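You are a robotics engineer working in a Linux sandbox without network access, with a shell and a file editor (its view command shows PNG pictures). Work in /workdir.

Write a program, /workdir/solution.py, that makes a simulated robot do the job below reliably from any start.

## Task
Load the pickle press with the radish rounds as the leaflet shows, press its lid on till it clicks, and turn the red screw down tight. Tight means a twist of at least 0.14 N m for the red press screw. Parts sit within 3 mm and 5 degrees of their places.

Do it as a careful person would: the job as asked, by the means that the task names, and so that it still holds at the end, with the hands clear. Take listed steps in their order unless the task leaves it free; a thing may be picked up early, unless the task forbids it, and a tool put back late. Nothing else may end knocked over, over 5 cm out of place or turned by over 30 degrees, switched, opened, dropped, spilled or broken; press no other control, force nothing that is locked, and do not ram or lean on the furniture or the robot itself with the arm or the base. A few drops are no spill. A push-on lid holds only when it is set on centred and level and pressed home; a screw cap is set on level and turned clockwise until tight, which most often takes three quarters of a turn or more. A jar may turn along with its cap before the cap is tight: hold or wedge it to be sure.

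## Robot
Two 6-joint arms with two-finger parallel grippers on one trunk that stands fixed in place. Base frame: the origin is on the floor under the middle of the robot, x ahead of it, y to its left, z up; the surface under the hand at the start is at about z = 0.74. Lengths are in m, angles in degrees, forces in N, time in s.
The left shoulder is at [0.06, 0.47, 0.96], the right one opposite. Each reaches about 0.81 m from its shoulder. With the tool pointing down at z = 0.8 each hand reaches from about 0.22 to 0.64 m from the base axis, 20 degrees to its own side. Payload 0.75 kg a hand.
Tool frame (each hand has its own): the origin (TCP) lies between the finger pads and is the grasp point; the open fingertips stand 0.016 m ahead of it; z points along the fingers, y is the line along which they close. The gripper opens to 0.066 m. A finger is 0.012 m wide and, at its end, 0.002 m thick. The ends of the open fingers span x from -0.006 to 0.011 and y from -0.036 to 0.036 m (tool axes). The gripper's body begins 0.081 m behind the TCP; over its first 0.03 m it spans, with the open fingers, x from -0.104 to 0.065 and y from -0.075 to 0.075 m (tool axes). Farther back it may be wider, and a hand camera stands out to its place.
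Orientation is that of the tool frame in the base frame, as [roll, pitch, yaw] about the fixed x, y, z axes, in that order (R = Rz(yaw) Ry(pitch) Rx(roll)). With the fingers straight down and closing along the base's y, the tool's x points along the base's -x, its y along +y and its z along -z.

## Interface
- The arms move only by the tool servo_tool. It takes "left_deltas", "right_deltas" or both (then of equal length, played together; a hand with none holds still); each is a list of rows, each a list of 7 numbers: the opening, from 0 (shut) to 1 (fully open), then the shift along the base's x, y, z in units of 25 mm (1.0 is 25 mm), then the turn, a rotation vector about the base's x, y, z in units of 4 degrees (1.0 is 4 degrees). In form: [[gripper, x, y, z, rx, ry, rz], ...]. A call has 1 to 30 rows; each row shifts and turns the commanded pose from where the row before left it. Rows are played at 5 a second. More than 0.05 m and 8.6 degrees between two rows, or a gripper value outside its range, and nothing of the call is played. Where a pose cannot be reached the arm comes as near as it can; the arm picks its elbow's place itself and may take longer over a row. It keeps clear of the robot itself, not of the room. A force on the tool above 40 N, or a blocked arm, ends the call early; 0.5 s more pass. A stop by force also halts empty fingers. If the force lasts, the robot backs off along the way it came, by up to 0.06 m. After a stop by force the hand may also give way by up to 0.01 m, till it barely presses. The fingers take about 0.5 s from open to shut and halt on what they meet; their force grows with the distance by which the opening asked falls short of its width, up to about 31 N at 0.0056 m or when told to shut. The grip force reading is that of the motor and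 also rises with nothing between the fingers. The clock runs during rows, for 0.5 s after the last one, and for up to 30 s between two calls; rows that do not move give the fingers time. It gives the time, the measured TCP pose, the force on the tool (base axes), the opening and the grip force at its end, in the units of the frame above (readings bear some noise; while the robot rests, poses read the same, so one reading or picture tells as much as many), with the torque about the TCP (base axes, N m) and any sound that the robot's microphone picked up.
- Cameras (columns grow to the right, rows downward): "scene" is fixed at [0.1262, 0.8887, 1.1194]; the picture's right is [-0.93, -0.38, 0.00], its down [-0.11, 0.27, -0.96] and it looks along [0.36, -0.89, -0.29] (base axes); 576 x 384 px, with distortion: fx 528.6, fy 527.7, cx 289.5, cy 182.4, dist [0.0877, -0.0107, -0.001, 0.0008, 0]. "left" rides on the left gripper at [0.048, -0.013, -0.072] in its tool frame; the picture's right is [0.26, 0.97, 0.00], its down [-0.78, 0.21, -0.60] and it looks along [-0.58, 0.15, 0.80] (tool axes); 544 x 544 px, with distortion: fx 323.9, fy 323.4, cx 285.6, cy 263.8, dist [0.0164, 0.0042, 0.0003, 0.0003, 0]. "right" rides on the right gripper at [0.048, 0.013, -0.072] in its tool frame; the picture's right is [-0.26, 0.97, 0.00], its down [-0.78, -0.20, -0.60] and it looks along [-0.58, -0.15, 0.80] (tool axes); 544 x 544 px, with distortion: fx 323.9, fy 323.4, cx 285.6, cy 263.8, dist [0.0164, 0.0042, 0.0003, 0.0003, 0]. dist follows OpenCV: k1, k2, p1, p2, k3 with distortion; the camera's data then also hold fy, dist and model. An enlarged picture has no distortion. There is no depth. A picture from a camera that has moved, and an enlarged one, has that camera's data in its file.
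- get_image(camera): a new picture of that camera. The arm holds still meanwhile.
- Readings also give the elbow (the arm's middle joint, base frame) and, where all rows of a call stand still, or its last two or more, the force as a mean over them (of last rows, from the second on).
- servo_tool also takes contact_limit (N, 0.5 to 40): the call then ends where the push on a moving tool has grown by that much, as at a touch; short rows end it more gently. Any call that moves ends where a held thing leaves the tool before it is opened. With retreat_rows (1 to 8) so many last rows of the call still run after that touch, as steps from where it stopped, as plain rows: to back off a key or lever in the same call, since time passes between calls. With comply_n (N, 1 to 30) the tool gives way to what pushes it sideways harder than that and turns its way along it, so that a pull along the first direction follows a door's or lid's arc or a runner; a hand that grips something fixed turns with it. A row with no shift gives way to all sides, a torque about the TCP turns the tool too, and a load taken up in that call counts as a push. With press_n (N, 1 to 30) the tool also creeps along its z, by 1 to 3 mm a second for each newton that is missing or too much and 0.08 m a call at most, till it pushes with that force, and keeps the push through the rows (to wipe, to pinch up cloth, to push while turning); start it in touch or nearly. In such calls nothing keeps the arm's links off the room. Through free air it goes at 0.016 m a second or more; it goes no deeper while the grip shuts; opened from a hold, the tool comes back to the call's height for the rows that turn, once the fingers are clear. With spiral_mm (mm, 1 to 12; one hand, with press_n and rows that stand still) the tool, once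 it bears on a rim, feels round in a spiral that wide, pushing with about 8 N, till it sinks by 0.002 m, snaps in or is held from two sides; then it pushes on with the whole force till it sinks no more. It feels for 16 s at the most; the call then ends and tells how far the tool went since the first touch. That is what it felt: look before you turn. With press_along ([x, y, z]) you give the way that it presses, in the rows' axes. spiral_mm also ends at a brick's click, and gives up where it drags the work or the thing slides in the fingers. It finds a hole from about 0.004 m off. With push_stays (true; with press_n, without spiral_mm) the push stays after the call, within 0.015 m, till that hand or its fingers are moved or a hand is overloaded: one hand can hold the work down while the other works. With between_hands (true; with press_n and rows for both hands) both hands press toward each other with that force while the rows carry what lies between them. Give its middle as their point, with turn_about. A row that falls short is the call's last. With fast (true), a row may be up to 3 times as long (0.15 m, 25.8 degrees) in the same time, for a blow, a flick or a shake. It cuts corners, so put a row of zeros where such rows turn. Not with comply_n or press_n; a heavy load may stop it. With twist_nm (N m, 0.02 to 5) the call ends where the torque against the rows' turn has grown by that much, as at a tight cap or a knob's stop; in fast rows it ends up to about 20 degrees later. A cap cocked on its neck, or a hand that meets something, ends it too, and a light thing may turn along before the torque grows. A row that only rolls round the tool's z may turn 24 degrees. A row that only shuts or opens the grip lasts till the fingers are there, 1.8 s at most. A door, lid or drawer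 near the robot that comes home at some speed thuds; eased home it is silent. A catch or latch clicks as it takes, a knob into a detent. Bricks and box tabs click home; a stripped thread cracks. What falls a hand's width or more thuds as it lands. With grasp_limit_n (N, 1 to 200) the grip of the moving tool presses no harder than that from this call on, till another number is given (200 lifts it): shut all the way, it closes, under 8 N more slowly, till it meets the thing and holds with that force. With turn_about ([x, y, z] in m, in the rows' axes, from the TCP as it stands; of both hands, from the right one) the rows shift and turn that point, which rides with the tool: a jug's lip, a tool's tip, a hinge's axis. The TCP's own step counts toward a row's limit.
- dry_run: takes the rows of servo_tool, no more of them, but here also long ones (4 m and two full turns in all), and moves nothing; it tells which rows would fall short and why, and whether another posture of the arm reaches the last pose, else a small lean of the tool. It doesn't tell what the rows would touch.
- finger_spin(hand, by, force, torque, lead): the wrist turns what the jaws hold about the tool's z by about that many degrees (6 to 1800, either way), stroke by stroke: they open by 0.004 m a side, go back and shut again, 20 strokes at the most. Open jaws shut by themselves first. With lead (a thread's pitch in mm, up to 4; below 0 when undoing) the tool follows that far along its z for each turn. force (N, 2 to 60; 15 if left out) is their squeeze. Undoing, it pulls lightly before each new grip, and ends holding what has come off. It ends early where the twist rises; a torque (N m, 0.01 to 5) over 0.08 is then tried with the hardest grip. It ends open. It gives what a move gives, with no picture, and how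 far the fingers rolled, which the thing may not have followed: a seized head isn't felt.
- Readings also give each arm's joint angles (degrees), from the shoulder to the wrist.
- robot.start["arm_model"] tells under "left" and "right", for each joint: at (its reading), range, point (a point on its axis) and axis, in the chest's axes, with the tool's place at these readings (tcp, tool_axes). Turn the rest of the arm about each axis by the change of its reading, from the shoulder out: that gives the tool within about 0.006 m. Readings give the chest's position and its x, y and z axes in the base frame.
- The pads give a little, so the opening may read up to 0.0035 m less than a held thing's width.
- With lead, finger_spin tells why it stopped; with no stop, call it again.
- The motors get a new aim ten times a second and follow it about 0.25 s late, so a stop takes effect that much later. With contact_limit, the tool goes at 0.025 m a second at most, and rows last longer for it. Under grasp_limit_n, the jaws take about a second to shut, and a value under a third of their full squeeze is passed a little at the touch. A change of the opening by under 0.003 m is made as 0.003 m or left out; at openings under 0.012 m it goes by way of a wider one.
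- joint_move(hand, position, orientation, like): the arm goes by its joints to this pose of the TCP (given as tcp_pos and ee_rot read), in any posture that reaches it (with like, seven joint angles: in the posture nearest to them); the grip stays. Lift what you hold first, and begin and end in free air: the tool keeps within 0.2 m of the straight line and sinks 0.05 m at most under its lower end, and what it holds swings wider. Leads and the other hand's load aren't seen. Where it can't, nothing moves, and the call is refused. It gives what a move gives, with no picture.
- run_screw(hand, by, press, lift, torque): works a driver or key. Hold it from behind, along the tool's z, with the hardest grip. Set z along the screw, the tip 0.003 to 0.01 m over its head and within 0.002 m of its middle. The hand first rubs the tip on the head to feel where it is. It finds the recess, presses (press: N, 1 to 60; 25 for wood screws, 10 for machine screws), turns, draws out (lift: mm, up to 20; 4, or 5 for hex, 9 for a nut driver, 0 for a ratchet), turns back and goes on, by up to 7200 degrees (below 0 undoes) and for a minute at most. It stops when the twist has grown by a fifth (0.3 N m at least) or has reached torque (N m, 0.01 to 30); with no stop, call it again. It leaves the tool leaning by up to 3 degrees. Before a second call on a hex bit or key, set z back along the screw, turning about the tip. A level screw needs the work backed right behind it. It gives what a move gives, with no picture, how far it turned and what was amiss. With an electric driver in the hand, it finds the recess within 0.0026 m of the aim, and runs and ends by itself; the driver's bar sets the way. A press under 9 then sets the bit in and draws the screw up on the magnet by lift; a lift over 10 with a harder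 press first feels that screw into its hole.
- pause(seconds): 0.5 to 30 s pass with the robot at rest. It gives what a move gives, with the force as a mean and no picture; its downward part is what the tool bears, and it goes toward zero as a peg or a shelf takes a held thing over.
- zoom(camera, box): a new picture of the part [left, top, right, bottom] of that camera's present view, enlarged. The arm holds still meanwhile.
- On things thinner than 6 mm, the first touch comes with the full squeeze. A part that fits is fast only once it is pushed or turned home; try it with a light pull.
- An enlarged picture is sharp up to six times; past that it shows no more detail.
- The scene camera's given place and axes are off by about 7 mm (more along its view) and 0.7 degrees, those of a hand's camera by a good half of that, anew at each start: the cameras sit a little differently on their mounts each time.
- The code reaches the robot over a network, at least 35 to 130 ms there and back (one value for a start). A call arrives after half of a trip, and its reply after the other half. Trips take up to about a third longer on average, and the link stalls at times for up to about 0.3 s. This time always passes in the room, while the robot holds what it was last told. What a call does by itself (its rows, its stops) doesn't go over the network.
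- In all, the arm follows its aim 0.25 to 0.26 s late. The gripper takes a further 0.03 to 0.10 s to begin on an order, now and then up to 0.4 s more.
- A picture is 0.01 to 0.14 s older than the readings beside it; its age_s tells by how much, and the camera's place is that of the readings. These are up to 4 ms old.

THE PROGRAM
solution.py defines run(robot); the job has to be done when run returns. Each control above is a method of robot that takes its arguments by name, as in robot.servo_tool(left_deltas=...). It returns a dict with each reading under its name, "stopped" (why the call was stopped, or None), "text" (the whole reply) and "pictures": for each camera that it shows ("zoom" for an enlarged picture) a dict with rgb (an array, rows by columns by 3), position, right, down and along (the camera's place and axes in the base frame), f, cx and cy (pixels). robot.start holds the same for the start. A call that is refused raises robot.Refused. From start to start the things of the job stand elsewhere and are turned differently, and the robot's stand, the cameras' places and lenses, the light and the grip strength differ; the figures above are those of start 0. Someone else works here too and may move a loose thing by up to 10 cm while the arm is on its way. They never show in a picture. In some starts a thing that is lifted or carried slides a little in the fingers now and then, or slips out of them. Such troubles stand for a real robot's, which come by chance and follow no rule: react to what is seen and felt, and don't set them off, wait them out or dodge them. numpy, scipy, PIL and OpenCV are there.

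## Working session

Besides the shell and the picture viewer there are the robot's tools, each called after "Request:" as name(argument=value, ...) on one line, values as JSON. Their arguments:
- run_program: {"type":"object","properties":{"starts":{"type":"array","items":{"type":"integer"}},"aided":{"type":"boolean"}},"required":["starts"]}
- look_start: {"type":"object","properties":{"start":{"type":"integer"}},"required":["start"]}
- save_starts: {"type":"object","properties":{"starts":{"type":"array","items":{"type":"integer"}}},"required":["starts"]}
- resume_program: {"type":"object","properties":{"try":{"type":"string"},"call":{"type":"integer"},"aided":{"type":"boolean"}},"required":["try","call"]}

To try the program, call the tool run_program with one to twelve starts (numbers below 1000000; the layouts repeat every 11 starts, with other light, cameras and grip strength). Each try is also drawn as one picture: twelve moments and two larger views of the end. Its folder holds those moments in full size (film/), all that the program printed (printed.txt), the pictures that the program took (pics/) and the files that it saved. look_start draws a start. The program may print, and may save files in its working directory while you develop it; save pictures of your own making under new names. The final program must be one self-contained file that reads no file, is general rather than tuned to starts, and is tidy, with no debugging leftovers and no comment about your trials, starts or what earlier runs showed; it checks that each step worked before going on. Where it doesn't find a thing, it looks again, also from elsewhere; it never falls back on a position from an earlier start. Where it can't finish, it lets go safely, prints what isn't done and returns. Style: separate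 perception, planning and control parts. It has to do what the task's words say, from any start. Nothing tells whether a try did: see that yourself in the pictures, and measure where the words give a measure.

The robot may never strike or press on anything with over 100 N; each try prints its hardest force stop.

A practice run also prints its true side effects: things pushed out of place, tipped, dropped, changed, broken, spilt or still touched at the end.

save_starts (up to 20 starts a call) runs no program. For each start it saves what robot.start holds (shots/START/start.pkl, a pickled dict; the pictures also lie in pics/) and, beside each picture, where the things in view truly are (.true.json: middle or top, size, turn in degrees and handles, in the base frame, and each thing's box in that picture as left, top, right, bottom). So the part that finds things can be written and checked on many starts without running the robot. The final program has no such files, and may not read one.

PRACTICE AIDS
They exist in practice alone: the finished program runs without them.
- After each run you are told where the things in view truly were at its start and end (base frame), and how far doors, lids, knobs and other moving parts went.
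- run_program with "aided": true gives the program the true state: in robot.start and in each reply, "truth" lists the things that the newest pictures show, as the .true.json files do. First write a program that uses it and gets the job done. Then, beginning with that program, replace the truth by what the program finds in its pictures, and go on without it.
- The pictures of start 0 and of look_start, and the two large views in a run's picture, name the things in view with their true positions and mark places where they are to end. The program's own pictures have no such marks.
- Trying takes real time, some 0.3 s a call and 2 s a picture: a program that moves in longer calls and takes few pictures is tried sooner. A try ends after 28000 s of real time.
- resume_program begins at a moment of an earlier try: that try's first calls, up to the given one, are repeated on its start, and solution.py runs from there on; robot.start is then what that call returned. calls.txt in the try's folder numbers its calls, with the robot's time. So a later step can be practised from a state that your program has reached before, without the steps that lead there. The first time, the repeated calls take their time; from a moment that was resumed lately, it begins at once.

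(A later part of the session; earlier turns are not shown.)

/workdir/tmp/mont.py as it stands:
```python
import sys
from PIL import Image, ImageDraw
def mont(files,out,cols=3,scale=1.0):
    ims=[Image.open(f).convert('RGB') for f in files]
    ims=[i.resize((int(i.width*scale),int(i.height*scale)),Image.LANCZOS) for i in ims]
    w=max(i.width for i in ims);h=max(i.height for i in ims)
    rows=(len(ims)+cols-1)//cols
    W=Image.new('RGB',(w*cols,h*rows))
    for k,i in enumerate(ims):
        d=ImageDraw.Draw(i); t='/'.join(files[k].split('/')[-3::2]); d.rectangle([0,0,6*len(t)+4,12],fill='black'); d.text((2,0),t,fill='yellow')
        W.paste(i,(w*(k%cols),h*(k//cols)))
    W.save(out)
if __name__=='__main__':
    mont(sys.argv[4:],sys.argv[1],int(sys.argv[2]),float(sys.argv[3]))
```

```bash
cd /workdir && cat src/c_vision.py && cat dev/shapes0.py && cat dev/explib.py dev/io_.py dev/base.py
```

```text
# ----------------------------------------------------------------------------
# Perception, part 1: fitting a shape to a picture
# ----------------------------------------------------------------------------
# For each colour, the mix of red, green and blue that rises on entering it.
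CONTRAST = {"teal": (-1.0, 0.5, 0.5), "yellow": (-0.5, 1.4, -0.9), "white": (-0.2, 0.1, 0.8),
            "clear": (-1.3, 0.0, 1.3), "green": (-0.9, 1.6, -0.7), "pink": (0.5, -1.0, 0.3),
            "red": (0.9, -1.1, 0.0), "dark": (-0.4, -0.4, -0.3), "any": (0.6, 0.6, 0.6)}


class Picture:
    """A picture and its lens. Points are given in the camera's own frame."""

    def __init__(self, data):
        self.rgb = np.asarray(data["rgb"])
        self.smooth = cv2.GaussianBlur(self.rgb.astype(np.float32), (0, 0), 0.9)
        self.size = np.array(self.rgb.shape[1::-1])
        self.focal = np.array([data["f"], data.get("fy", data["f"])], float)
        self.centre = np.array([data["cx"], data["cy"]], float) - PIXEL_SHIFT
        self.dist = np.array(data.get("dist", np.zeros(5)), float)
        axes = np.array([data["right"], data["down"], data["along"]], float).T
        self.stated = pose(data["position"], Rotation.from_matrix(axes).as_matrix())

    def project(self, points):
        flat = np.clip(points[..., :2] / np.maximum(points[..., 2:], 1e-3), -2, 2)
        x, y = flat[..., 0], flat[..., 1]
        k1, k2, p1, p2, k3 = self.dist
        r2 = x * x + y * y
        gain = 1 + r2 * (k1 + r2 * (k2 + r2 * k3))
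        bent = np.stack([x * gain + 2 * p1 * x * y + p2 * (r2 + 2 * x * x),
                         y * gain + 2 * p2 * x * y + p1 * (r2 + 2 * y * y)], -1)
        return bent * self.focal + self.centre

    def rays(self, pixels):
        matrix = np.eye(3)
        matrix[[0, 1], [0, 1]], matrix[:2, 2] = self.focal, self.centre
        flat = cv2.undistortPoints(np.array(pixels, float).reshape(-1, 1, 2), matrix, self.dist)
        return np.c_[flat[:, 0], np.ones(len(flat))]

    def shows(self, points, margin=4):
        pixels = self.project(points)
        return ((points[..., 2] > 0.02) & (pixels > margin).all(-1)
                & (pixels < self.size - 1 - margin).all(-1))

    def colour_at(self, pixels):
        grid = pixels.astype(np.float32).reshape(len(pixels), -1, 2)
        values = cv2.remap(self.smooth, grid, None, cv2.INTER_LINEAR,
                           borderMode=cv2.BORDER_REPLICATE)
        return values.reshape(*pixels.shape[:-1], 3)


def behind(points, triangles, slack=0.4 * MM):
    """Which of the points lie behind a triangle, seen from the origin."""
    if not len(triangles) or not len(points):
        return np.zeros(len(points), bool)
    a, b, c = triangles.transpose(1, 0, 2)
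    planes = np.stack([np.cross(b, c), np.cross(c, a), np.cross(a, b)])
    volume = np.einsum("ij,ij->i", a, planes[0])
    solid = np.abs(volume) > 1e-14
    planes = (planes[:, solid] / volume[solid, None]).astype(np.float32)
    nearer = points * (1 - slack / np.linalg.norm(points, axis=1, keepdims=True))
    weights = planes @ nearer.T.astype(np.float32)
    return ((weights.min(0) >= 0) & (weights.sum(0) > 1)).any(0)


class Outline:
    """The edge points of a shape that a picture should show, if it lies at T."""

    def __init__(self, picture, shape, T, screens):
        self.picture, self.shape, self.T = picture, shape, T
        points = carry(T, shape.points)
        eye = unit(inverse(T)[:3, 3] - shape.points)
        facing = np.c_[(shape.first * eye).sum(1), (shape.second * eye).sum(1)]
        contour = facing.prod(1) < 0
        printed = (shape.kinds == Shape.PRINTED) & (facing[:, 0] > 0.2)
        crease = (facing.min(1) > 0.1) & ((shape.first * shape.second).sum(1) < 0.6)
        index = np.flatnonzero((contour | printed | crease) & picture.shows(points))
        cells = np.round(picture.project(points[index]) / 5).astype(int) @ [1, 1000]
        index = index[np.unique(cells * 2 + contour[index], return_index=True)[1]]

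        own = carry(T, shape.triangles)
        index = index[~behind(points[index], own)]
        outward = (shape.first + shape.second)[index]
        outward[printed[index]] = np.cross(shape.tangents[index], UP)[printed[index]]
        across = unit(np.cross(points[index], shape.tangents[index] @ T[:3, :3].T))
        across *= np.sign((across * (outward @ T[:3, :3].T)).sum(1))[:, None]
        pixel = points[index, 2:] / picture.focal[0]
        keep = ~(behind(points[index] + 3 * pixel * across, screens)
                 | behind(points[index] - 3 * pixel * across, screens))
        index, across, pixel = index[keep], across[keep], pixel[keep]

        self.index, self.points = index, points[index]
        on_itself = behind(3 * (self.points + 1.5 * pixel * across), own)
        self.signed = ((contour[index] & ~on_itself) | printed[index]) & (
            shape.colours[index] != "any")
        self.pixels = picture.project(self.points)
        along = unit(picture.project(self.points + MM * shape.tangents[index] @ T[:3, :3].T)
                     - self.pixels)
        self.normals = along[:, ::-1] * [1, -1]
        self.normals *= np.sign(((picture.project(self.points + pixel * across) - self.pixels)
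                                 * self.normals).sum(1))[:, None]
        self.slopes = np.einsum("ni,nij->nj", self.normals, self._slopes(self.points))

        dots = carry(T, shape.dots)
        index = np.flatnonzero(picture.shows(dots, 10))
        for corner in oblong(2.2 * MM, 2.2 * MM):
            index = index[~behind(carry(T, shape.dots[index] + [*corner, 0]),
                                  np.concatenate([own, screens]))]
        self.dot_index, self.dots = index, dots[index]

    def _slopes(self, points):
        """Pixel motion of the points for a step of the shape's pose."""
        arms = points - self.T[:3, 3]
        motions = [np.tile(axis, (len(points), 1)) for axis in np.eye(3)]
        motions += [np.cross(axis, arms) for axis in np.eye(3)]
        here = self.picture.project(points)
        return np.stack([(self.picture.project(points + 1e-5 * m) - here) / 1e-5
                         for m in motions], -1)

    def edges(self, reach):
        """Strength and exact offset of the picture's edges along each normal."""
        steps = np.arange(-reach - 2, reach + 3)
        line = self.pixels[:, None] + steps[:, None] * self.normals[:, None]
        along = self.normals[:, None, ::-1] * [1, -1]
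        profile = sum(self.picture.colour_at(line + k * along) for k in (-1.5, 0, 1.5)) / 3
        change = (profile[:, :-2] - profile[:, 2:]) / 2
        mix = np.array([CONTRAST[c] for c in self.shape.colours[self.index]])
        rise = np.where(self.signed[:, None], np.einsum("nsc,nc->ns", change, mix),
                        np.linalg.norm(change, axis=2))
        left, middle, right = rise[:, :-2], rise[:, 1:-1], rise[:, 2:]
        peak = (middle >= left) & (middle > right) & (middle > 2.0)
        exact = steps[2:-2] + 0.5 * (right - left) / np.maximum(2 * middle - left - right, 1e-6)
        half = np.where(self.signed, 8.0, 5.0)[:, None]
        return peak * middle ** 2 / (middle ** 2 + half ** 2), np.where(peak, exact, 1e3)

    def dot_offsets(self):
        """Offsets to the dark dots nearest their places, with slopes, as rows."""
        if not len(self.dots):
            return np.zeros(0), np.zeros((0, 6)), self.dot_index
        grid = np.stack(np.meshgrid(*[np.linspace(-7, 7, 43) * MM] * 2), -1).reshape(-1, 2)
        spots = self.dots[:, None] + grid @ self.T[:3, :2].T
        pixels = self.picture.project(spots)
        shade = self.picture.colour_at(pixels).sum(-1).reshape(-1, 43, 43)
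        dip = (ndimage.gaussian_filter(shade, (0, 6, 6), mode="nearest")
               - ndimage.gaussian_filter(shade, (0, 3, 3), mode="nearest")).reshape(len(shade), -1)
        best = np.where(np.abs(grid).max(1) < 4.5 * MM, dip, -1).argmax(1)
        spread = np.linalg.norm(grid - grid[best, None], axis=2)
        shade = shade.reshape(dip.shape)
        rim = np.where((spread > 2.2 * MM) & (spread < 2.8 * MM), shade, np.inf).min(1)
        depth = np.clip(rim[:, None] - shade, 0, None) * (spread < 2.2 * MM)
        good = (depth.max(1) > 12) & (np.abs(grid[best]).max(1) < 4.2 * MM)
        found = (pixels * depth[..., None]).sum(1)[good] / depth.sum(1)[good, None]
        return ((found - self.picture.project(self.dots[good])).ravel(),
                self._slopes(self.dots[good]).reshape(-1, 6), self.dot_index[good])


def search(outline, covariance, rng):
    """The step, among those that the covariance allows, that meets most edges."""
    spread = np.sqrt(np.einsum("ni,ij,nj->n", outline.slopes, covariance, outline.slopes))
    reach = int(np.clip(3 * np.percentile(spread, 90), 5, 90))
    strength = outline.edges(reach)[0] * np.where(outline.signed, 1, 0.3)[:, None]
    root = np.linalg.cholesky(covariance)
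    slopes = outline.slopes @ root
    draws = 1.3 * rng.standard_normal((2500, 6))
    draws[0] = 0
    width = max(reach / 14, 1.2)
    for _ in range(5):
        span = np.arange(-int(3 * width), int(3 * width) + 1)
        gain = np.exp(ndimage.grey_dilation(np.log(strength + 1e-4), mode="nearest",
                                            structure=-(span[None] / width) ** 2 / 2))
        gain[:, [0, -1]] = 0
        where = np.clip(np.rint(draws @ slopes.T).astype(int) + reach, 0, 2 * reach)
        score = gain[np.arange(len(gain)), where].mean(1) - 0.004 * (draws ** 2).sum(1)
        elite = draws[np.argsort(-score)[:25]]
        scatter = np.linalg.inv(4 * np.eye(6) + slopes.T @ slopes / len(slopes) / width ** 2)
        draws = np.concatenate([elite, np.repeat(elite, 25, 0) + rng.standard_normal((625, 6))
                                @ np.linalg.cholesky(scatter).T * 0.6])
        width = max(0.65 * width, 1.0)
    return root @ elite[0]


class Fit:
    """A shape's pose in a camera's frame, as fitted to the picture's edges.

    information and pull are the normal equations of the picture alone at T;
    share is the part of the expected outline that was really found.
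    """

    def __init__(self, picture, shape, guess, covariance, screens):
        self.T, self.share, self.count = guess, 0.0, 0
        outline = Outline(picture, shape, guess, screens)
        self.expected = int(outline.signed.sum()) + 2 * len(outline.dots)
        if self.expected < 8 or len(outline.index) < 4:
            return
        covariance = covariance + np.diag([1e-8] * 3 + [1e-6] * 3)
        self.T = nudged(guess, search(outline, covariance, np.random.default_rng(0)))
        prior = np.linalg.inv(covariance)
        for widths in ((3.0, 2.2, 1.6), (1.6, 1.2, 1.0), (1.0, 0.9, 0.8)):
            outline = Outline(picture, shape, self.T, screens)
            if len(outline.index) < 4:
                return
            strength, offsets = outline.edges(7)
            dots, dot_slopes, self.dot_index = outline.dot_offsets()
            slopes = np.concatenate([outline.slopes, dot_slopes])
            trust = np.r_[np.where(outline.signed, 1.0, 0.25), np.full(len(dots), 4.0)]
            rows, step = np.arange(len(offsets)), np.zeros(6)
            for width in widths:
                moved = slopes @ step
                match = strength * np.exp(-((offsets - moved[rows, None]) / width) ** 2 / 2)
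                best = match.argmax(1)
                measured = np.r_[offsets[rows, best], dots]
                match = np.r_[match[rows, best],
                              1 / (1 + ((dots - moved[len(rows):]) / (2 * width)) ** 4)]
                weighted = slopes.T * (trust * match / 0.6 ** 2)
                information, pull = weighted @ slopes, weighted @ measured
                step = np.linalg.solve(information + prior, pull - prior @ offset(self.T, guess))
            self.T = nudged(self.T, step)
        self.information, self.pull = information, pull - information @ step
        self.outline, self.match, self.measured = outline, match, measured
        sure = np.r_[outline.signed, np.ones(len(dots), bool)]
        self.expected = int(outline.signed.sum()) + 2 * len(outline.dots)
        self.count = int((match[sure] > 0.25).sum())
        self.share = self.count / max(self.expected, 1)
G0=dict(lid_half=58,lid_z0=8,lid_z1=13,lid_skirt=54,boss_r=18,lid_top=34,hole_r=8.7,
 pl_half=52.5,pl_z1=4,knob_r=13,pl_top=22,
 rk_half=53,rk_z1=4,rib_l=48,rib_t=2,rk_top=25,low_l=48,low_z=12,dot=15,dot0=10,
 tub_half=58,tub_r=8,tub_top=66,tub_in=55,
 rad_r=19.3,rad_b=18.5,rad_t=18.5,rad_top=22,pink_r=15,
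 sh_r=7,sh_l=40,tip_r=4,tip_l=4,star_o=23.8,star_i=18.5,star_2=0,star_t=16,
 f_x=2.5,f_w=4.8,f_po=0.25,f_pi=0.3,f_mo=0.37,f_mi=0.37,f_t=0.7,f_ts=0.49,f_is=0.095,f_z=16,f_y=0)
def make(G):
    g=type('g',(),G); S={}
    S['lid']=(Shape().prism(oblong(g.lid_half,g.lid_half),g.lid_z0,g.lid_z1,'teal').prism(oblong(g.lid_skirt,g.lid_skirt),0,g.lid_z0,'teal')
        .prism(circle(g.boss_r),g.lid_z1,g.lid_top,'teal').line(circle(g.hole_r),g.lid_top,'any').done())
    S['plate']=Shape().prism(rounded(g.pl_half,g.pl_half,2),0,g.pl_z1,'yellow').prism(circle(g.knob_r),g.pl_z1,g.pl_top,'yellow').done()
    r=Shape().prism(rounded(g.rk_half,g.rk_half,2),0,g.rk_z1,'white').prism(oblong(g.rib_l,g.rib_t),g.rk_z1,g.rk_top,'white').prism(oblong(g.rib_t,g.low_l),g.rk_z1,g.low_z,'white').done()
    a=[s*(g.dot0+k*g.dot) for s in(-1,1) for k in range(3)]; r.dots=np.array([[x,y,g.rk_z1] for x in a for y in a])*MM; S['rack']=r
    m=(g.tub_half+g.tub_in)/2
    S['tub']=Shape().prism(rounded(g.tub_half,g.tub_half,g.tub_r),0,g.tub_top,'clear',hides=False).line(rounded(g.tub_in,g.tub_in,g.tub_r-3),g.tub_top,'any').done()
    S['radish']=Shape().loft([ring(circle(g.rad_b),0),ring(circle(g.rad_r),4),ring(circle(g.rad_r),18),ring(circle(g.rad_t),g.rad_top)],'green').line(circle(g.pink_r),g.rad_top,'pink').done()
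    a=np.arange(48)*2*np.pi/48; star=circle((g.star_o+g.star_i)/2+(g.star_o-g.star_i)/2*np.cos(6*a)+g.star_2*(np.cos(12*a)-1),48)
    S['screw']=Shape().prism(star,0,g.star_t,'red').loft([ring(circle(g.tip_r,24),-g.sh_l),ring(circle(g.sh_r,24),g.tip_l-g.sh_l),ring(circle(g.sh_r,24),0)],'white').done()
    return S
def finger(G,sign):
    g=type('g',(),G); rings=[]
    for h,t,ex in ((62,25,4),(42,g.f_t+g.f_ts*42,0),(0,g.f_t,0)):
        i=g.f_is*h; z=g.f_z-h
        r=[[g.f_x+g.f_w+g.f_po*h+ex,t,z],[g.f_x-g.f_w-g.f_mo*h,t,z],[g.f_x-g.f_w-g.f_mi*h,i,z],[g.f_x+g.f_w+g.f_pi*h+ex,i,z]]
        r=np.array(r)+[0,g.f_y,0]; rings.append(r if sign>0 else r[::-1]*[1,-1,1])
    return Shape().loft(rings,'dark').done()
import numpy as np, pickle, time
from scipy.spatial.transform import Rotation as Rot
np.set_printoptions(precision=4,suppress=True,linewidth=200)
def Rz(a): return Rot.from_euler('z',a,degrees=True).as_matrix()
def Ry(a): return Rot.from_euler('y',a,degrees=True).as_matrix()
def Rx(a): return Rot.from_euler('x',a,degrees=True).as_matrix()
def toolR(az=0,tilt=0,roll=0): return Rz(az)@Ry(180-tilt)@Rz(roll)
SH={'left':np.array([0.06,0.47,0.96]),'right':np.array([0.06,-0.47,0.96])}
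def azim(side,p): d=np.array(p)-SH[side]; return np.degrees(np.arctan2(d[1],d[0]))
class X:
    def __init__(s,robot):
        s.r=robot; s.last=robot.start; s.log=[]; s.n=0
        s.cmd={h:s.pose(h) for h in SH}; s.g={h:1.0 for h in SH}
    def pose(s,h): return np.array(s.last[h+'_tcp_pos']),Rot.from_euler('xyz',s.last[h+'_ee_rot'],degrees=True).as_matrix()
    def call(s,name,tag=None,**k):
        r=getattr(s.r,name)(**k); s.n+=1
        if 'left_tcp_pos' in r: s.last=r
        e={a:b for a,b in r.items() if a!='pictures'}; e['n']=s.n; e['name']=name; e['args']=k; e['tag']=tag
        e['state']={a:b for a,b in s.last.items() if a.startswith(('left_','right_'))}
        e['cmd']={h:(s.cmd[h][0].copy(),s.cmd[h][1].copy()) for h in SH}
        s.log.append(e)
        return r
    def save(s): pickle.dump(s.log,open('log.pkl','wb'))
    def move(s,h,p=None,R=None,g=None,step=0.03,astep=7,hold=2,verbose=True,**k):
        p0,R0=s.cmd[h]; p=p0 if p is None else np.array(p,float); R=R0 if R is None else R
        if g is not None: s.g[h]=g
        rv=Rot.from_matrix(R@R0.T).as_rotvec(degrees=True); d=p-p0
        n=int(max(1,np.ceil(np.linalg.norm(d)/step),np.ceil(np.linalg.norm(rv)/astep)))
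        rows=[[s.g[h],*(d/n/0.025),*(rv/n/4)]]*n+[[s.g[h],0,0,0,0,0,0]]*hold
        s.cmd[h]=(p,R)
        for i in range(0,len(rows),30):
            r=s.call('servo_tool',**{h+'_deltas':[list(map(float,x)) for x in rows[i:i+30]]},**k)
            if r['stopped']: print('STOPPED',r['stopped']); break
        if verbose: s.show(h)
        return r
    def show(s,h):
        pm,Rm=s.pose(h); p,R=s.cmd[h]; r=s.last
        extra={a:b for a,b in r.items() if not a.startswith(('left_','right_','chest')) and a not in('text','truth','pictures','stopped','time') and 'allow' not in a}
        print(s.n,h,'cmd',p,'err mm',((pm-p)*1000).round(1),'rot',Rot.from_matrix(Rm@R.T).as_rotvec(degrees=True).round(1),'F',r[h+'_force'],'T',r[h+'_wrist_torque'],'w',r[h+'_width'],r[h+'_grip_force'],'q',r[h+'_joint angles'],extra or '')
    def pic(s,c,tag=None): return s.call('get_image',tag,camera=c)['pictures'][c]
    def zoom(s,c,box,tag=None): return s.call('zoom',tag,camera=c,box=[int(b) for b in box])['pictures']['zoom']
import json,glob,pickle,os,numpy as np
from PIL import Image
def loadpic(f):
    d=json.load(open(f[:-4]+'.json')); d={k:(np.array(v) if isinstance(v,list) else v) for k,v in d.items()}
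    d['rgb']=np.array(Image.open(f).convert('RGB')); d['file']=f; return d
def loadrun(run):
    log=pickle.load(open(run+'/log.pkl','rb'))
    fs=sorted(f for f in glob.glob(run+'/pics/*.png') if not os.path.basename(f).startswith('000'))
    es=[e for e in log if e['name'] in('get_image','zoom')]
    assert len(fs)==len(es),(len(fs),len(es))
    for e,f in zip(es,fs): e['file']=f
    return log,es
import numpy as np, cv2, sys, pickle, json, time
from scipy.spatial.transform import Rotation
from scipy import ndimage
sys.path.insert(0,'/workdir/dev')
from io_ import *
np.set_printoptions(precision=3,suppress=True,linewidth=200)
```

```bash
cd /workdir && cat dev/cal1.py && cat dev/cal2.py && cat dev/e1.py dev/e2.py
```

```text
exec(open('dev/base.py').read()); PIXEL_SHIFT=0.0
for f in('src/a_geometry.py','src/c_vision.py','dev/shapes0.py'): exec(open(f).read())
S=make(G0); FG={s:finger(G0,s) for s in(1,-1)}
OB={'lid':('lid',0.455,0.261,0.74,-86),'plate':('plate',0.314,0.222,0.74,-88),'rack':('rack',0.31,0.095,0.74,-88),'tub':('tub',0.442,0.082,0.74,-90),'r1':('radish',0.576,0.023,0.74,0),'r2':('radish',0.58,-0.048,0.74,0),'r3':('radish',0.408,-0.05,0.748,0)}
W={k:pose(v[1:4],rz(v[4]*DEG)) for k,v in OB.items()}; SH={k:v[0] for k,v in OB.items()}
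ax=np.array([np.cos(-6*DEG),np.sin(-6*DEG),0]); W['screw']=pose(np.array([0.598,0.239,0.7615])+ax*0.012,np.array([np.cross(UP,ax),UP,ax]).T); SH['screw']='screw'
def toolT(st,h): return pose(st[h+'_tcp_pos'],Rotation.from_euler('xyz',st[h+'_ee_rot'],degrees=True).as_matrix())
def jac(f,n=6):
    T0=f(np.zeros(n)); return np.stack([offset(f(np.eye(n)[i]*1e-6),T0)/1e-6 for i in range(n)],1)
def draw(pic,fits,sc=1):
    im=cv2.resize(pic.rgb,None,fx=sc,fy=sc,interpolation=cv2.INTER_CUBIC)
    for F in fits:
        if not hasattr(F,'outline'): continue
        o=F.outline
        for p,m,sg in zip(pic.project(carry(F.T,o.shape.points[o.index])),F.match,o.signed):
            cv2.circle(im,tuple(np.round(((p+.5)*sc-.5)*8).astype(int)),7,((0,255,0) if sg else (0,0,255)) if m>0.25 else ((255,0,0) if sg else (255,128,255)),-1,cv2.LINE_AA,3)
        for p in pic.project(carry(F.T,o.shape.dots[F.dot_index])): cv2.circle(im,tuple(np.round(((p+.5)*sc-.5)*8).astype(int)),10,(0,255,255),-1,cv2.LINE_AA,3)
    return im
def solve(pic,h,st,C0=None,P0=None):
    C=pic.stated.copy() if C0 is None else C0
    P=np.diag(([8e-3]*3+[2.5*DEG]*3) if h!='scene' else [7e-3]*3+[0.7*DEG]*3)**2 if P0 is None else P0
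    fits={}; fs=np.zeros((0,3,3))
    if h!='scene':
        Tt=inverse(pic.stated)@toolT(st,h); w=st[h+'_width']/2
        for s in(1,-1):
            F=Fit(pic,FG[s],Tt@pose([0,s*w,0]),np.diag([2e-3]*3+[.5*DEG]*3)**2,np.zeros((0,3,3))); fits['f%d'%s]=F
            fs=np.concatenate([fs,carry(F.T,FG[s].triangles)])
    todo=list(W)
    for rep in range(2):
      vis={k:pic.shows(carry(inverse(C)@W[k],S[SH[k]].points)).mean()*{'lid':3,'plate':2.5,'rack':2,'tub':1.5}.get(k,1) for k in todo}
      for k in sorted(todo,key=lambda k:-vis[k]):
        rel=lambda d,C=C:inverse(nudged(C,d))@W[k]
        J=jac(rel); fl=np.diag([.6e-3]*3+[.4*DEG]*3)**2
        scr=np.concatenate([fs]+[carry(inverse(C)@W[j],S[SH[j]].triangles) for j in W if j!=k])
        F=Fit(pic,S[SH[k]],rel(np.zeros(6)),J@P@J.T+fl*4,scr); fits[k]=F
        if F.share>0.55 and F.count>20:
            A=np.linalg.inv(np.eye(6)+F.information@fl); L=A@F.information; eta=A@F.pull; d=np.zeros(6)
            for it in range(3):
                J=jac(lambda e:rel(d+e)); r=offset(rel(d),F.T); Hh=J.T@L@J+np.linalg.inv(P)
                d=d+np.linalg.solve(Hh,J.T@(eta-L@r)-np.linalg.solve(P,d))
            C=nudged(C,d); P=np.linalg.inv(Hh); todo.remove(k); F.ok=True
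    return C,P,fits
if __name__=='__main__':
    res=[]; ims=[]
    for run in sys.argv[1:]:
        log,es=loadrun(run); lastC={}
        for e in es:
            h=e['args']['camera']
            if e['tag'] in('finger','fingers','leaf'): continue
            pic=Picture(loadpic(e['file'])); t=time.time()
            C,P,fits=solve(pic,h,e['state'],*(lastC[h] if e['name']=='zoom' else ()))
            if e['name']!='zoom': lastC[h]=(C,P+np.diag([1e-3]*3+[.2*DEG]*3)**2)
            o=offset(C,pic.stated); print(e['file'][5:],(o[:3]*1e3).round(1),(o[3:]/DEG).round(1),' '.join(f'{k}:{F.share:.2f}' for k,F in fits.items() if F.count),'%.1fs'%(time.time()-t))
            res.append((run,e,C,P)); ims.append(draw(pic,fits.values()))
    pickle.dump(res,open('tmp/cal1.pkl','wb'))
    for k in range(0,len(ims),12):
        b=ims[k:k+12]; b+=[b[0]*0]*(12-len(b)); Image.fromarray(np.vstack([np.hstack(b[i:i+4]) for i in(0,4,8)])).save(f'tmp/c{k//12}.png')
__name__='x'; exec(open('dev/cal1.py').read())
res=pickle.load(open('tmp/cal1.pkl','rb')); G=dict(G0); keys=list(G)
pics=[Picture(loadpic(e['file'])) for _,e,_,_ in res]
cams=[];ci=[]
for run,e,C,P in res:
    if e['name']!='zoom': cams.append(C)
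    ci.append(len(cams)-1)
mk=sorted({(r.split('_')[1],e['args']['camera']) for r,e,_,_ in res}); mi=[mk.index((r.split('_')[1],e['args']['camera'])) for r,e,_,_ in res]
M={}
for (r,e,_,_),p,m in zip(res,pics,mi): M.setdefault(m,inverse(p.stated)@toolT(e['state'],e['args']['camera']))
M0=dict(M); W0=dict(W); ok=list(W); sh=np.zeros(2)
oG=0;oC=len(keys);oW=oC+6*len(cams);oM=oW+6*len(W);oS=oM+6*len(M);N=oS+2
def allsh(G): S=make(G); S[1]=finger(G,1); S[-1]=finger(G,-1); return S
def jac2(f): return jac(f)
for it,width in enumerate([5,4,3,2.5,2,1.5,1.2,1,1,1]):
    S=allsh(G); dS={}
    for k in keys:
        S2=allsh({**G,k:G[k]+1e-5})
        for n in S:
            if S2[n].points.shape!=S[n].points.shape: S2=allsh({**G,k:G[k]-1e-5}); sg=-1; break
        else: sg=1
        for n in S:
            d=sg*(np.r_[S2[n].points,S2[n].dots]-np.r_[S[n].points,S[n].dots])/1e-5
            if abs(d).max()>1e-9: dS.setdefault(n,[]).append((keys.index(k),d))
    H=np.zeros((N,N)); b=np.zeros(N); st={}
    for (run,e,_,_),pic,c,m in zip(res,pics,ci,mi):
        h=e['args']['camera']; C=cams[c]; w=e['state'][h+'_width']/2; z=int(e['name']=='zoom')
        if it==0: pic.c0=pic.centre.copy()
        pic.centre=pic.c0+sh[z]
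        items=[(s,M[m]@pose([0,s*w,0]),[(oM+6*m,jac(lambda d:nudged(M[m],d)@pose([0,s*w,0])))]) for s in(1,-1)]
        items+=[(SH[k],inverse(C)@W[k],[(oC+6*c,jac(lambda d:inverse(nudged(C,d))@W[k])),(oW+6*ok.index(k),jac(lambda d:inverse(C)@nudged(W[k],d)))]) for k in W]
        tri=[carry(T,S[n].triangles) for n,T,_ in items]
        for a,(n,T,Js) in enumerate(items):
            o=Outline(pic,S[n],T,np.concatenate(tri[:a]+tri[a+1:]))
            if len(o.index)<6: continue
            s_,of=o.edges(12); mt=s_*np.exp(-(of/width)**2/2); bi=mt.argmax(1); r=of[np.arange(len(of)),bi]; wt=mt.max(1)*np.where(o.signed,1,.3)
            if n in(1,-1): wt*=(S[n].points[o.index,2]>-0.022)
            dr,ds,di=o.dot_offsets(); sl=np.r_[o.slopes,ds]; r=np.r_[r,dr]; wt=np.r_[wt,3/(1+(dr/width)**4)]; idx=np.r_[o.index,np.repeat(di,2)+len(S[n].points)]
            J=np.zeros((len(r),N))
            for off,Jx in Js: J[:,off:off+6]=sl@Jx
            for gi,d in dS.get(n,[]): J[:,gi]=((d[idx]@T[:3,:3].T)*sl[:,:3]).sum(1)
            J[:,oS+z]=np.r_[o.normals.sum(1),np.ones(len(dr))]
            wt=wt*(2 if z else 1); H+=J.T@(J*wt[:,None]); b+=J.T@(wt*r); st.setdefault(n,[]).append((wt*r*r).sum()/max(wt.sum(),1e-9))
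    pr=np.zeros(N); x=np.zeros(N)
    for i,k in enumerate(keys): pr[i]=1/({'lid_half':.1,'tub_half':.3,'f_x':.3,'f_z':.2,'f_y':.3,'lid_top':.4,'pl_top':.4,'rk_top':.4}.get(k,.1 if k in('f_po','f_pi','f_mo','f_mi','f_ts','f_is') else 2))**2; x[i]=G[k]-G0[k]
    pr[oC:oW]=1e2
    for i,k in enumerate(ok):
        s6=[.4e-3,.4e-3,1e-5,1e-5,1e-5,.4*DEG if SH[k]!='radish' else 1e-5] if k!='screw' else [2e-3]*3+[2*DEG]*3
        if k=='r3': s6[2]=3e-4
        pr[oW+6*i:oW+6*i+6]=1/np.array(s6)**2; x[oW+6*i:oW+6*i+6]=offset(W[k],W0[k])
    for m in M: pr[oM+6*m:oM+6*m+6]=1/np.array([3e-3]*3+[.3*DEG]*3)**2; x[oM+6*m:oM+6*m+6]=offset(M[m],M0[m])
    pr[oS:]=1; x[oS:]=sh
    d=np.linalg.solve(H+np.diag(pr),b-pr*x)
    for i,k in enumerate(keys): G[k]+=d[i]
    cams=[nudged(C,d[oC+6*i:]) for i,C in enumerate(cams)]
    for i,k in enumerate(ok): W[k]=nudged(W[k],d[oW+6*i:])
    for m in M: M[m]=nudged(M[m],d[oM+6*m:])
    sh=sh+d[oS:]
print({n:round(float(np.sqrt(np.mean(v))),2) for n,v in st.items()},'shift',sh)
sd=np.sqrt(np.diag(np.linalg.inv(H+np.diag(pr))))
print(', '.join(f'{k}={G[k]:.2f}({sd[i]:.2f})' for i,k in enumerate(keys)))
for k in W: o=offset(W[k],W0[k]); print(k,(o[:3]*1e3).round(2),(o[3:]/DEG).round(2),end='; ')
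print()
for m in M: o=offset(inverse(M[m]),inverse(M0[m])); print(mk[m],(o[:3]*1e3).round(2),(o[3:]/DEG).round(2))
pickle.dump((G,W,[(r,e,cams[c],M[m]) for (r,e,_,_),c,m in zip(res,ci,mi) if e['name']!='zoom']),open('tmp/cal2.pkl','wb'))
def run(robot):
    x=X(robot)
    x.move('right',[0.25,-0.40,1.05],toolR(20))
    h='left'
    x.move(h,[0.38,0.2,0.95],toolR(0))
    for i in range(3): x.move(h)
    for ax in range(3):
        for sg in (1,1,1,1,-1,-1,-1,-1,-1,-1):
            p=x.cmd[h][0].copy(); p[ax]+=0.001*sg; x.move(h,p)
    poses=[([0.36,0.17,1.05],0,0,0),([0.42,0.17,1.05],0,-20,0),([0.40,0.17,1.0],-40,-25,0),([0.33,0.22,0.95],-40,0,0),([0.33,0.22,0.95],-40,0,-60),([0.40,0.26,0.95],-40,0,60),
           ([0.42,0.22,0.95],-40,0,120),([0.45,0.18,0.95],-40,0,165),([0.45,0.18,0.95],-40,30,165),([0.45,0.18,0.95],-40,30,90),([0.30,0.25,0.92],-40,15,0),([0.36,0.17,1.05],0,0,0),([0.36,0.12,0.9],0,0,0),([0.36,0.12,0.9],-60,0,-60),([0.44,0.14,0.93],-60,0,-120),([0.44,0.08,0.95],-60,20,-120),([0.44,0.08,0.95],-60,0,-30),([0.36,0.17,1.05],0,0,0)]
    for p,a,t,r in poses:
        x.move(h,p,toolR(a,t,r)); x.pic(h,'cal')
    x.move(h,[0.25,0.42,1.05],toolR(-20))
    h='right'
    poses=[([0.33,-0.05,1.05],20,0,0),([0.38,0.0,1.05],50,0,0),([0.33,0.0,0.95],60,0,0),([0.36,0.03,0.95],60,0,-60),([0.36,0.03,0.95],60,20,-120),([0.42,0.08,0.95],60,35,-165),([0.42,0.08,0.95],60,35,-90),([0.33,0.0,0.92],60,0,0),([0.33,0.0,0.92],60,0,50),([0.33,-0.05,1.05],20,0,0)]
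    for p,a,t,r in poses:
        x.move(h,p,toolR(a,t,r)); x.pic(h,'cal')
    x.save()
def proj(p,P):
    d=np.array(P)-p['position']; z=d@p['along']
    return np.array([p['cx']+p['f']*(d@p['right'])/z,p['cy']+p['f']*(d@p['down'])/z]),z
def zat(x,c,pic,P,size,tag):
    uv,z=proj(pic,P); r=size*pic['f']/z/2
    H,W=pic['rgb'].shape[:2]
    b=[max(0,uv[0]-r),max(0,uv[1]-r),min(W,uv[0]+r),min(H,uv[1]+r)]
    try: x.zoom(c,b,tag)
    except Exception as e: print(tag,e)
def run(robot):
    x=X(robot); V=dict(verbose=False)
    sc=robot.start['pictures']['scene']
    x.move('right',[0.25,-0.40,1.05],toolR(20),**V)
    h='left'
    for g in (1,0):
        for az in (22,112):
            x.move(h,[0.30,0.36,1.0],toolR(az),g=g,hold=4,**V)
            zat(x,'scene',sc,[0.30,0.36,1.05],0.16,'finger')
            if az==22: x.pic(h,'fingers')
    x.move(h,g=0.6,hold=4,**V); x.pic(h,'fingers'); x.show(h)
    x.move(h,g=0.3,hold=4,**V); x.pic(h,'fingers'); x.show(h)
    x.move(h,g=1,hold=4,**V)
    T={'rack':[0.31,0.095,0.75],'tub':[0.442,0.082,0.78],'plate':[0.314,0.222,0.75],'lid':[0.455,0.261,0.755],'screw':[0.598,0.239,0.76],'rad':[0.576,0.023,0.755]}
    for p,a,t,r,names in [([0.33,0.10,0.92],0,-15,0,['rack','tub']),([0.44,0.10,0.95],0,-10,0,['tub','rad']),([0.35,0.24,0.92],0,-15,0,['plate','lid']),([0.52,0.25,0.88],0,0,0,['screw']),([0.58,0.26,0.88],-90,0,0,['screw']),([0.40,0.24,0.88],-90,10,0,['tub','rack'])]:
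        x.move(h,p,toolR(a,t,r),**V); pic=x.pic(h,'cal')
        for n in names: zat(x,h,pic,T[n],0.09 if n in('screw','rad') else 0.19,n)
    x.move(h,[0.56,0.12,0.95],toolR(-10,25,0),**V); pic=x.pic(h,'leaf')
    for b in ([150,60,300,210],[270,60,420,210],[150,190,300,340],[240,190,390,340],[200,300,400,500]): x.zoom(h,b,'leaf')
    x.save()
```

View /workdir/start0/pics/000_scene.png

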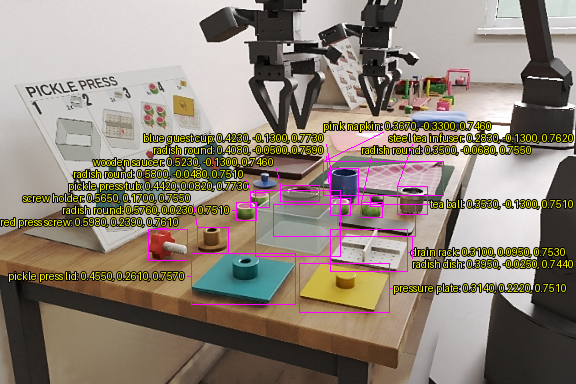

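```bash
cd /workdir && ls runs/002_start0/pics runs/004_start0/pics runs/005_start0/pics && cat shots/0/pics/000_scene.true.json | head -c 3500
```

```text
runs/002_start0/pics:
000_left.json
000_left.png
000_right.json
000_right.png
000_scene.json
000_scene.png
001_zoom.json
001_zoom.png
002_zoom.json
002_zoom.png
003_zoom.json
003_zoom.png
004_zoom.json
004_zoom.png
005_zoom.json
005_zoom.png
006_zoom.json
006_zoom.png
007_zoom.json
007_zoom.png
008_zoom.json
008_zoom.png
009_zoom.json
009_zoom.png
010_zoom.json
010_zoom.png
011_zoom.json
011_zoom.png
012_left.json
012_left.png

runs/004_start0/pics:
000_left.json
000_left.png
000_right.json
000_right.png
000_scene.json
000_scene.png
045_left.json
045_left.png
047_left.json
047_left.png
049_left.json
049_left.png
052_left.json
052_left.png
054_left.json
054_left.png
057_left.json
057_left.png
059_left.json
059_left.png
062_left.json
062_left.png
064_left.json
064_left.png
067_left.json
067_left.png
069_left.json
069_left.png
072_left.json
072_left.png
074_left.json
074_left.png
076_left.json
076_left.png
079_left.json
079_left.png
081_left.json
081_left.png
084_left.json
084_left.png
086_left.json
086_left.png
090_right.json
090_right.png
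092_right.json
092_right.png
095_right.json
095_right.png
097_right.json
097_right.png
100_right.json
100_right.png
102_right.json
102_right.png
105_right.json
105_right.png
107_right.json
107_right.png
110_right.json
110_right.png
112_right.json
112_right.png

runs/005_start0/pics:
000_left.json
000_left.png
000_right.json
000_right.png
000_scene.json
000_scene.png
004_zoom.json
004_zoom.png
005_left.json
005_left.png
007_zoom.json
007_zoom.png
010_zoom.json
010_zoom.png
011_left.json
011_left.png
013_zoom.json
013_zoom.png
016_left.json
016_left.png
018_left.json
018_left.png
022_left.json
022_left.png
023_zoom.json
023_zoom.png
024_zoom.json
024_zoom.png
026_left.json
026_left.png
027_zoom.json
027_zoom.png
028_zoom.json
028_zoom.png
030_left.json
030_left.png
031_zoom.json
031_zoom.png
032_zoom.json
032_zoom.png
035_left.json
035_left.png
036_zoom.json
036_zoom.png
038_left.json
038_left.png
039_zoom.json
039_zoom.png
042_left.json
042_left.png
043_zoom.json
043_zoom.png
044_zoom.json
044_zoom.png
046_left.json
046_left.png
047_zoom.json
047_zoom.png
048_zoom.json
048_zoom.png
049_zoom.json
049_zoom.png
050_zoom.json
050_zoom.png
051_zoom.json
051_zoom.png
{"time_s": 0.0, "things": [{"name": "pickle press tub", "centre": [0.442, 0.082, 0.773], "size": [0.116, 0.116, 0.066], "yaw": -90.0, "tilt": 0, "foot_top_z": [0.74, 0.806], "box": [255, 190, 340, 256]}, {"name": "drain rack", "centre": [0.31, 0.095, 0.753], "size": [0.106, 0.106, 0.025], "yaw": -88.0, "tilt": 0, "foot_top_z": [0.74, 0.765], "box": [330, 229, 407, 271]}, {"name": "pressure plate", "centre": [0.314, 0.222, 0.751], "size": [0.105, 0.105, 0.022], "yaw": -88.0, "tilt": 0, "foot_top_z": [0.74, 0.762], "box": [299, 263, 389, 312]}, {"name": "radish round", "centre": [0.35, -0.068, 0.755], "size": [0.039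, 0.039, 0.022], "yaw": -105.0, "tilt": 15, "foot_top_z": [0.738, 0.772], "box": [361, 202, 382, 217]}, {"name": "radish round", "centre": [0.576, 0.023, 0.751], "size": [0.039, 0.039, 0.022], "yaw": 79.0, "tilt": 0, "foot_top_z": [0.74, 0.762], "box": [236, 202, 256, 220]}, {"name": "radish round", "centre": [0.408, -0.05, 0.759], "size": [0.039, 0.039, 0.022], "yaw": -90.0, "tilt": 0, "foot_top_z": [0.748, 0.77], "box": [330, 198, 350, 215]}, {"name": "radish round", "centre": [0.58, -0.048, 0.751], "size": [0.039, 0.039, 0.022], "yaw": 79.0, "tilt": 0, "foot_top_z": [0.74, 0.762], "box": [250, 192, 269, 207]}, {"name": "pickle press lid", "centre": [0.455, 0.261, 0.757], "size": [0.116, 0.116, 0.034], "yaw": -86.0, "tilt": 0, "foot_top_z": [0.74, 0.774], "box": [191, 253, 295, 304]}, {"name": "red press screw", "centre": [0.598, 0.239, 0.761], "size": [0.048, 0.043, 0.056], "yaw": 84.0, "tilt": 90, "foot_top_z": [0.74, 0.783], "box": [148, 229, 187, 260]}, {"name": "steel tea infuser", "centre": [0.283, -0.13, 0.762], "size": [0.056, 0.055, 0.044], "yaw": -90.0, "tilt": 0, "foot_top_z": [0.74, 0.784], "box": [397, 186, 427, 214]}, {"name": "tea ball", "centre": [0.353, -0.13, 0.751], "size": [0.028, 0.028, 0.023], "yaw": -90.0, "tilt": 0, "foot_top_z": [0.74, 0.763], "box": [370, 195, 383, 206]}, {"name": "radish dish", "centre": [0.395, -0.025, 0.744], "size": [0.054, 0.27, 0.008], "yaw": -90.0, "tilt": 0, "foot_top_z": [0.74, 0.748], "box": [273, 204, 415, 236]}, {"name": "blue guest cup", "centre": [0.423, -0.13, 0.773], "size": [0.056, 0.056, 0.066], "yaw": -90.0, "tilt": 0, "foot_top_z": [0.74, 0.806], "box": [330, 168, 358, 204]}, {"name": "wooden saucer", "centre": [0.523, -0.13, 0.746], "size": [0.084, 0.084, 0.012], "yaw": -90.0, "tilt": 0, "foot_top_z": [0.74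, 0.752], "box": [280, 185, 319, 201]}, {"name": "screw holder", "centre": [0.565, 0.17, 0.755], "size": [0.052, 0.052, 0.03], "yaw": -90.0, "tilt": 0, "foot_top_z": [0.74, 0.77], "box": [197, 227, 228, 253]}, {"name": "pink napkin", "centre": [0.367, -0.33, 0.746], "corners": [[0.253, -0.239, 0.744], [0.266, -0.483, 0.753], [0.505, -0.31, 0.752], [0.502, -0.224, 0.744]], "top_z": 0.76, "own_corners": [[0.253, -0.239, 0.744], [0.266, -0.483, 0.753], [0.369, -0.256, 0.745], [0.502, -0.224, 0.744]], "lies_open": 0.66, "box": [323, 161, 443, 195]}]}
```

```bash
cd /workdir && python3 tmp/mont.py tmp/m.png 3 1 runs/005_start0/pics/046_left.png runs/005_start0/pics/047_zoom.png runs/005_start0/pics/048_zoom.png runs/005_start0/pics/049_zoom.png runs/005_start0/pics/050_zoom.png runs/002_start0/pics/010_zoom.png; python3 tmp/mont.py tmp/m2.png 3 1 runs/005_start0/pics/023_zoom.png runs/005_start0/pics/024_zoom.png runs/005_start0/pics/032_zoom.png runs/005_start0/pics/036_zoom.png runs/005_start0/pics/039_zoom.png runs/005_start0/pics/043_zoom.png
```

```text
(no output)
```

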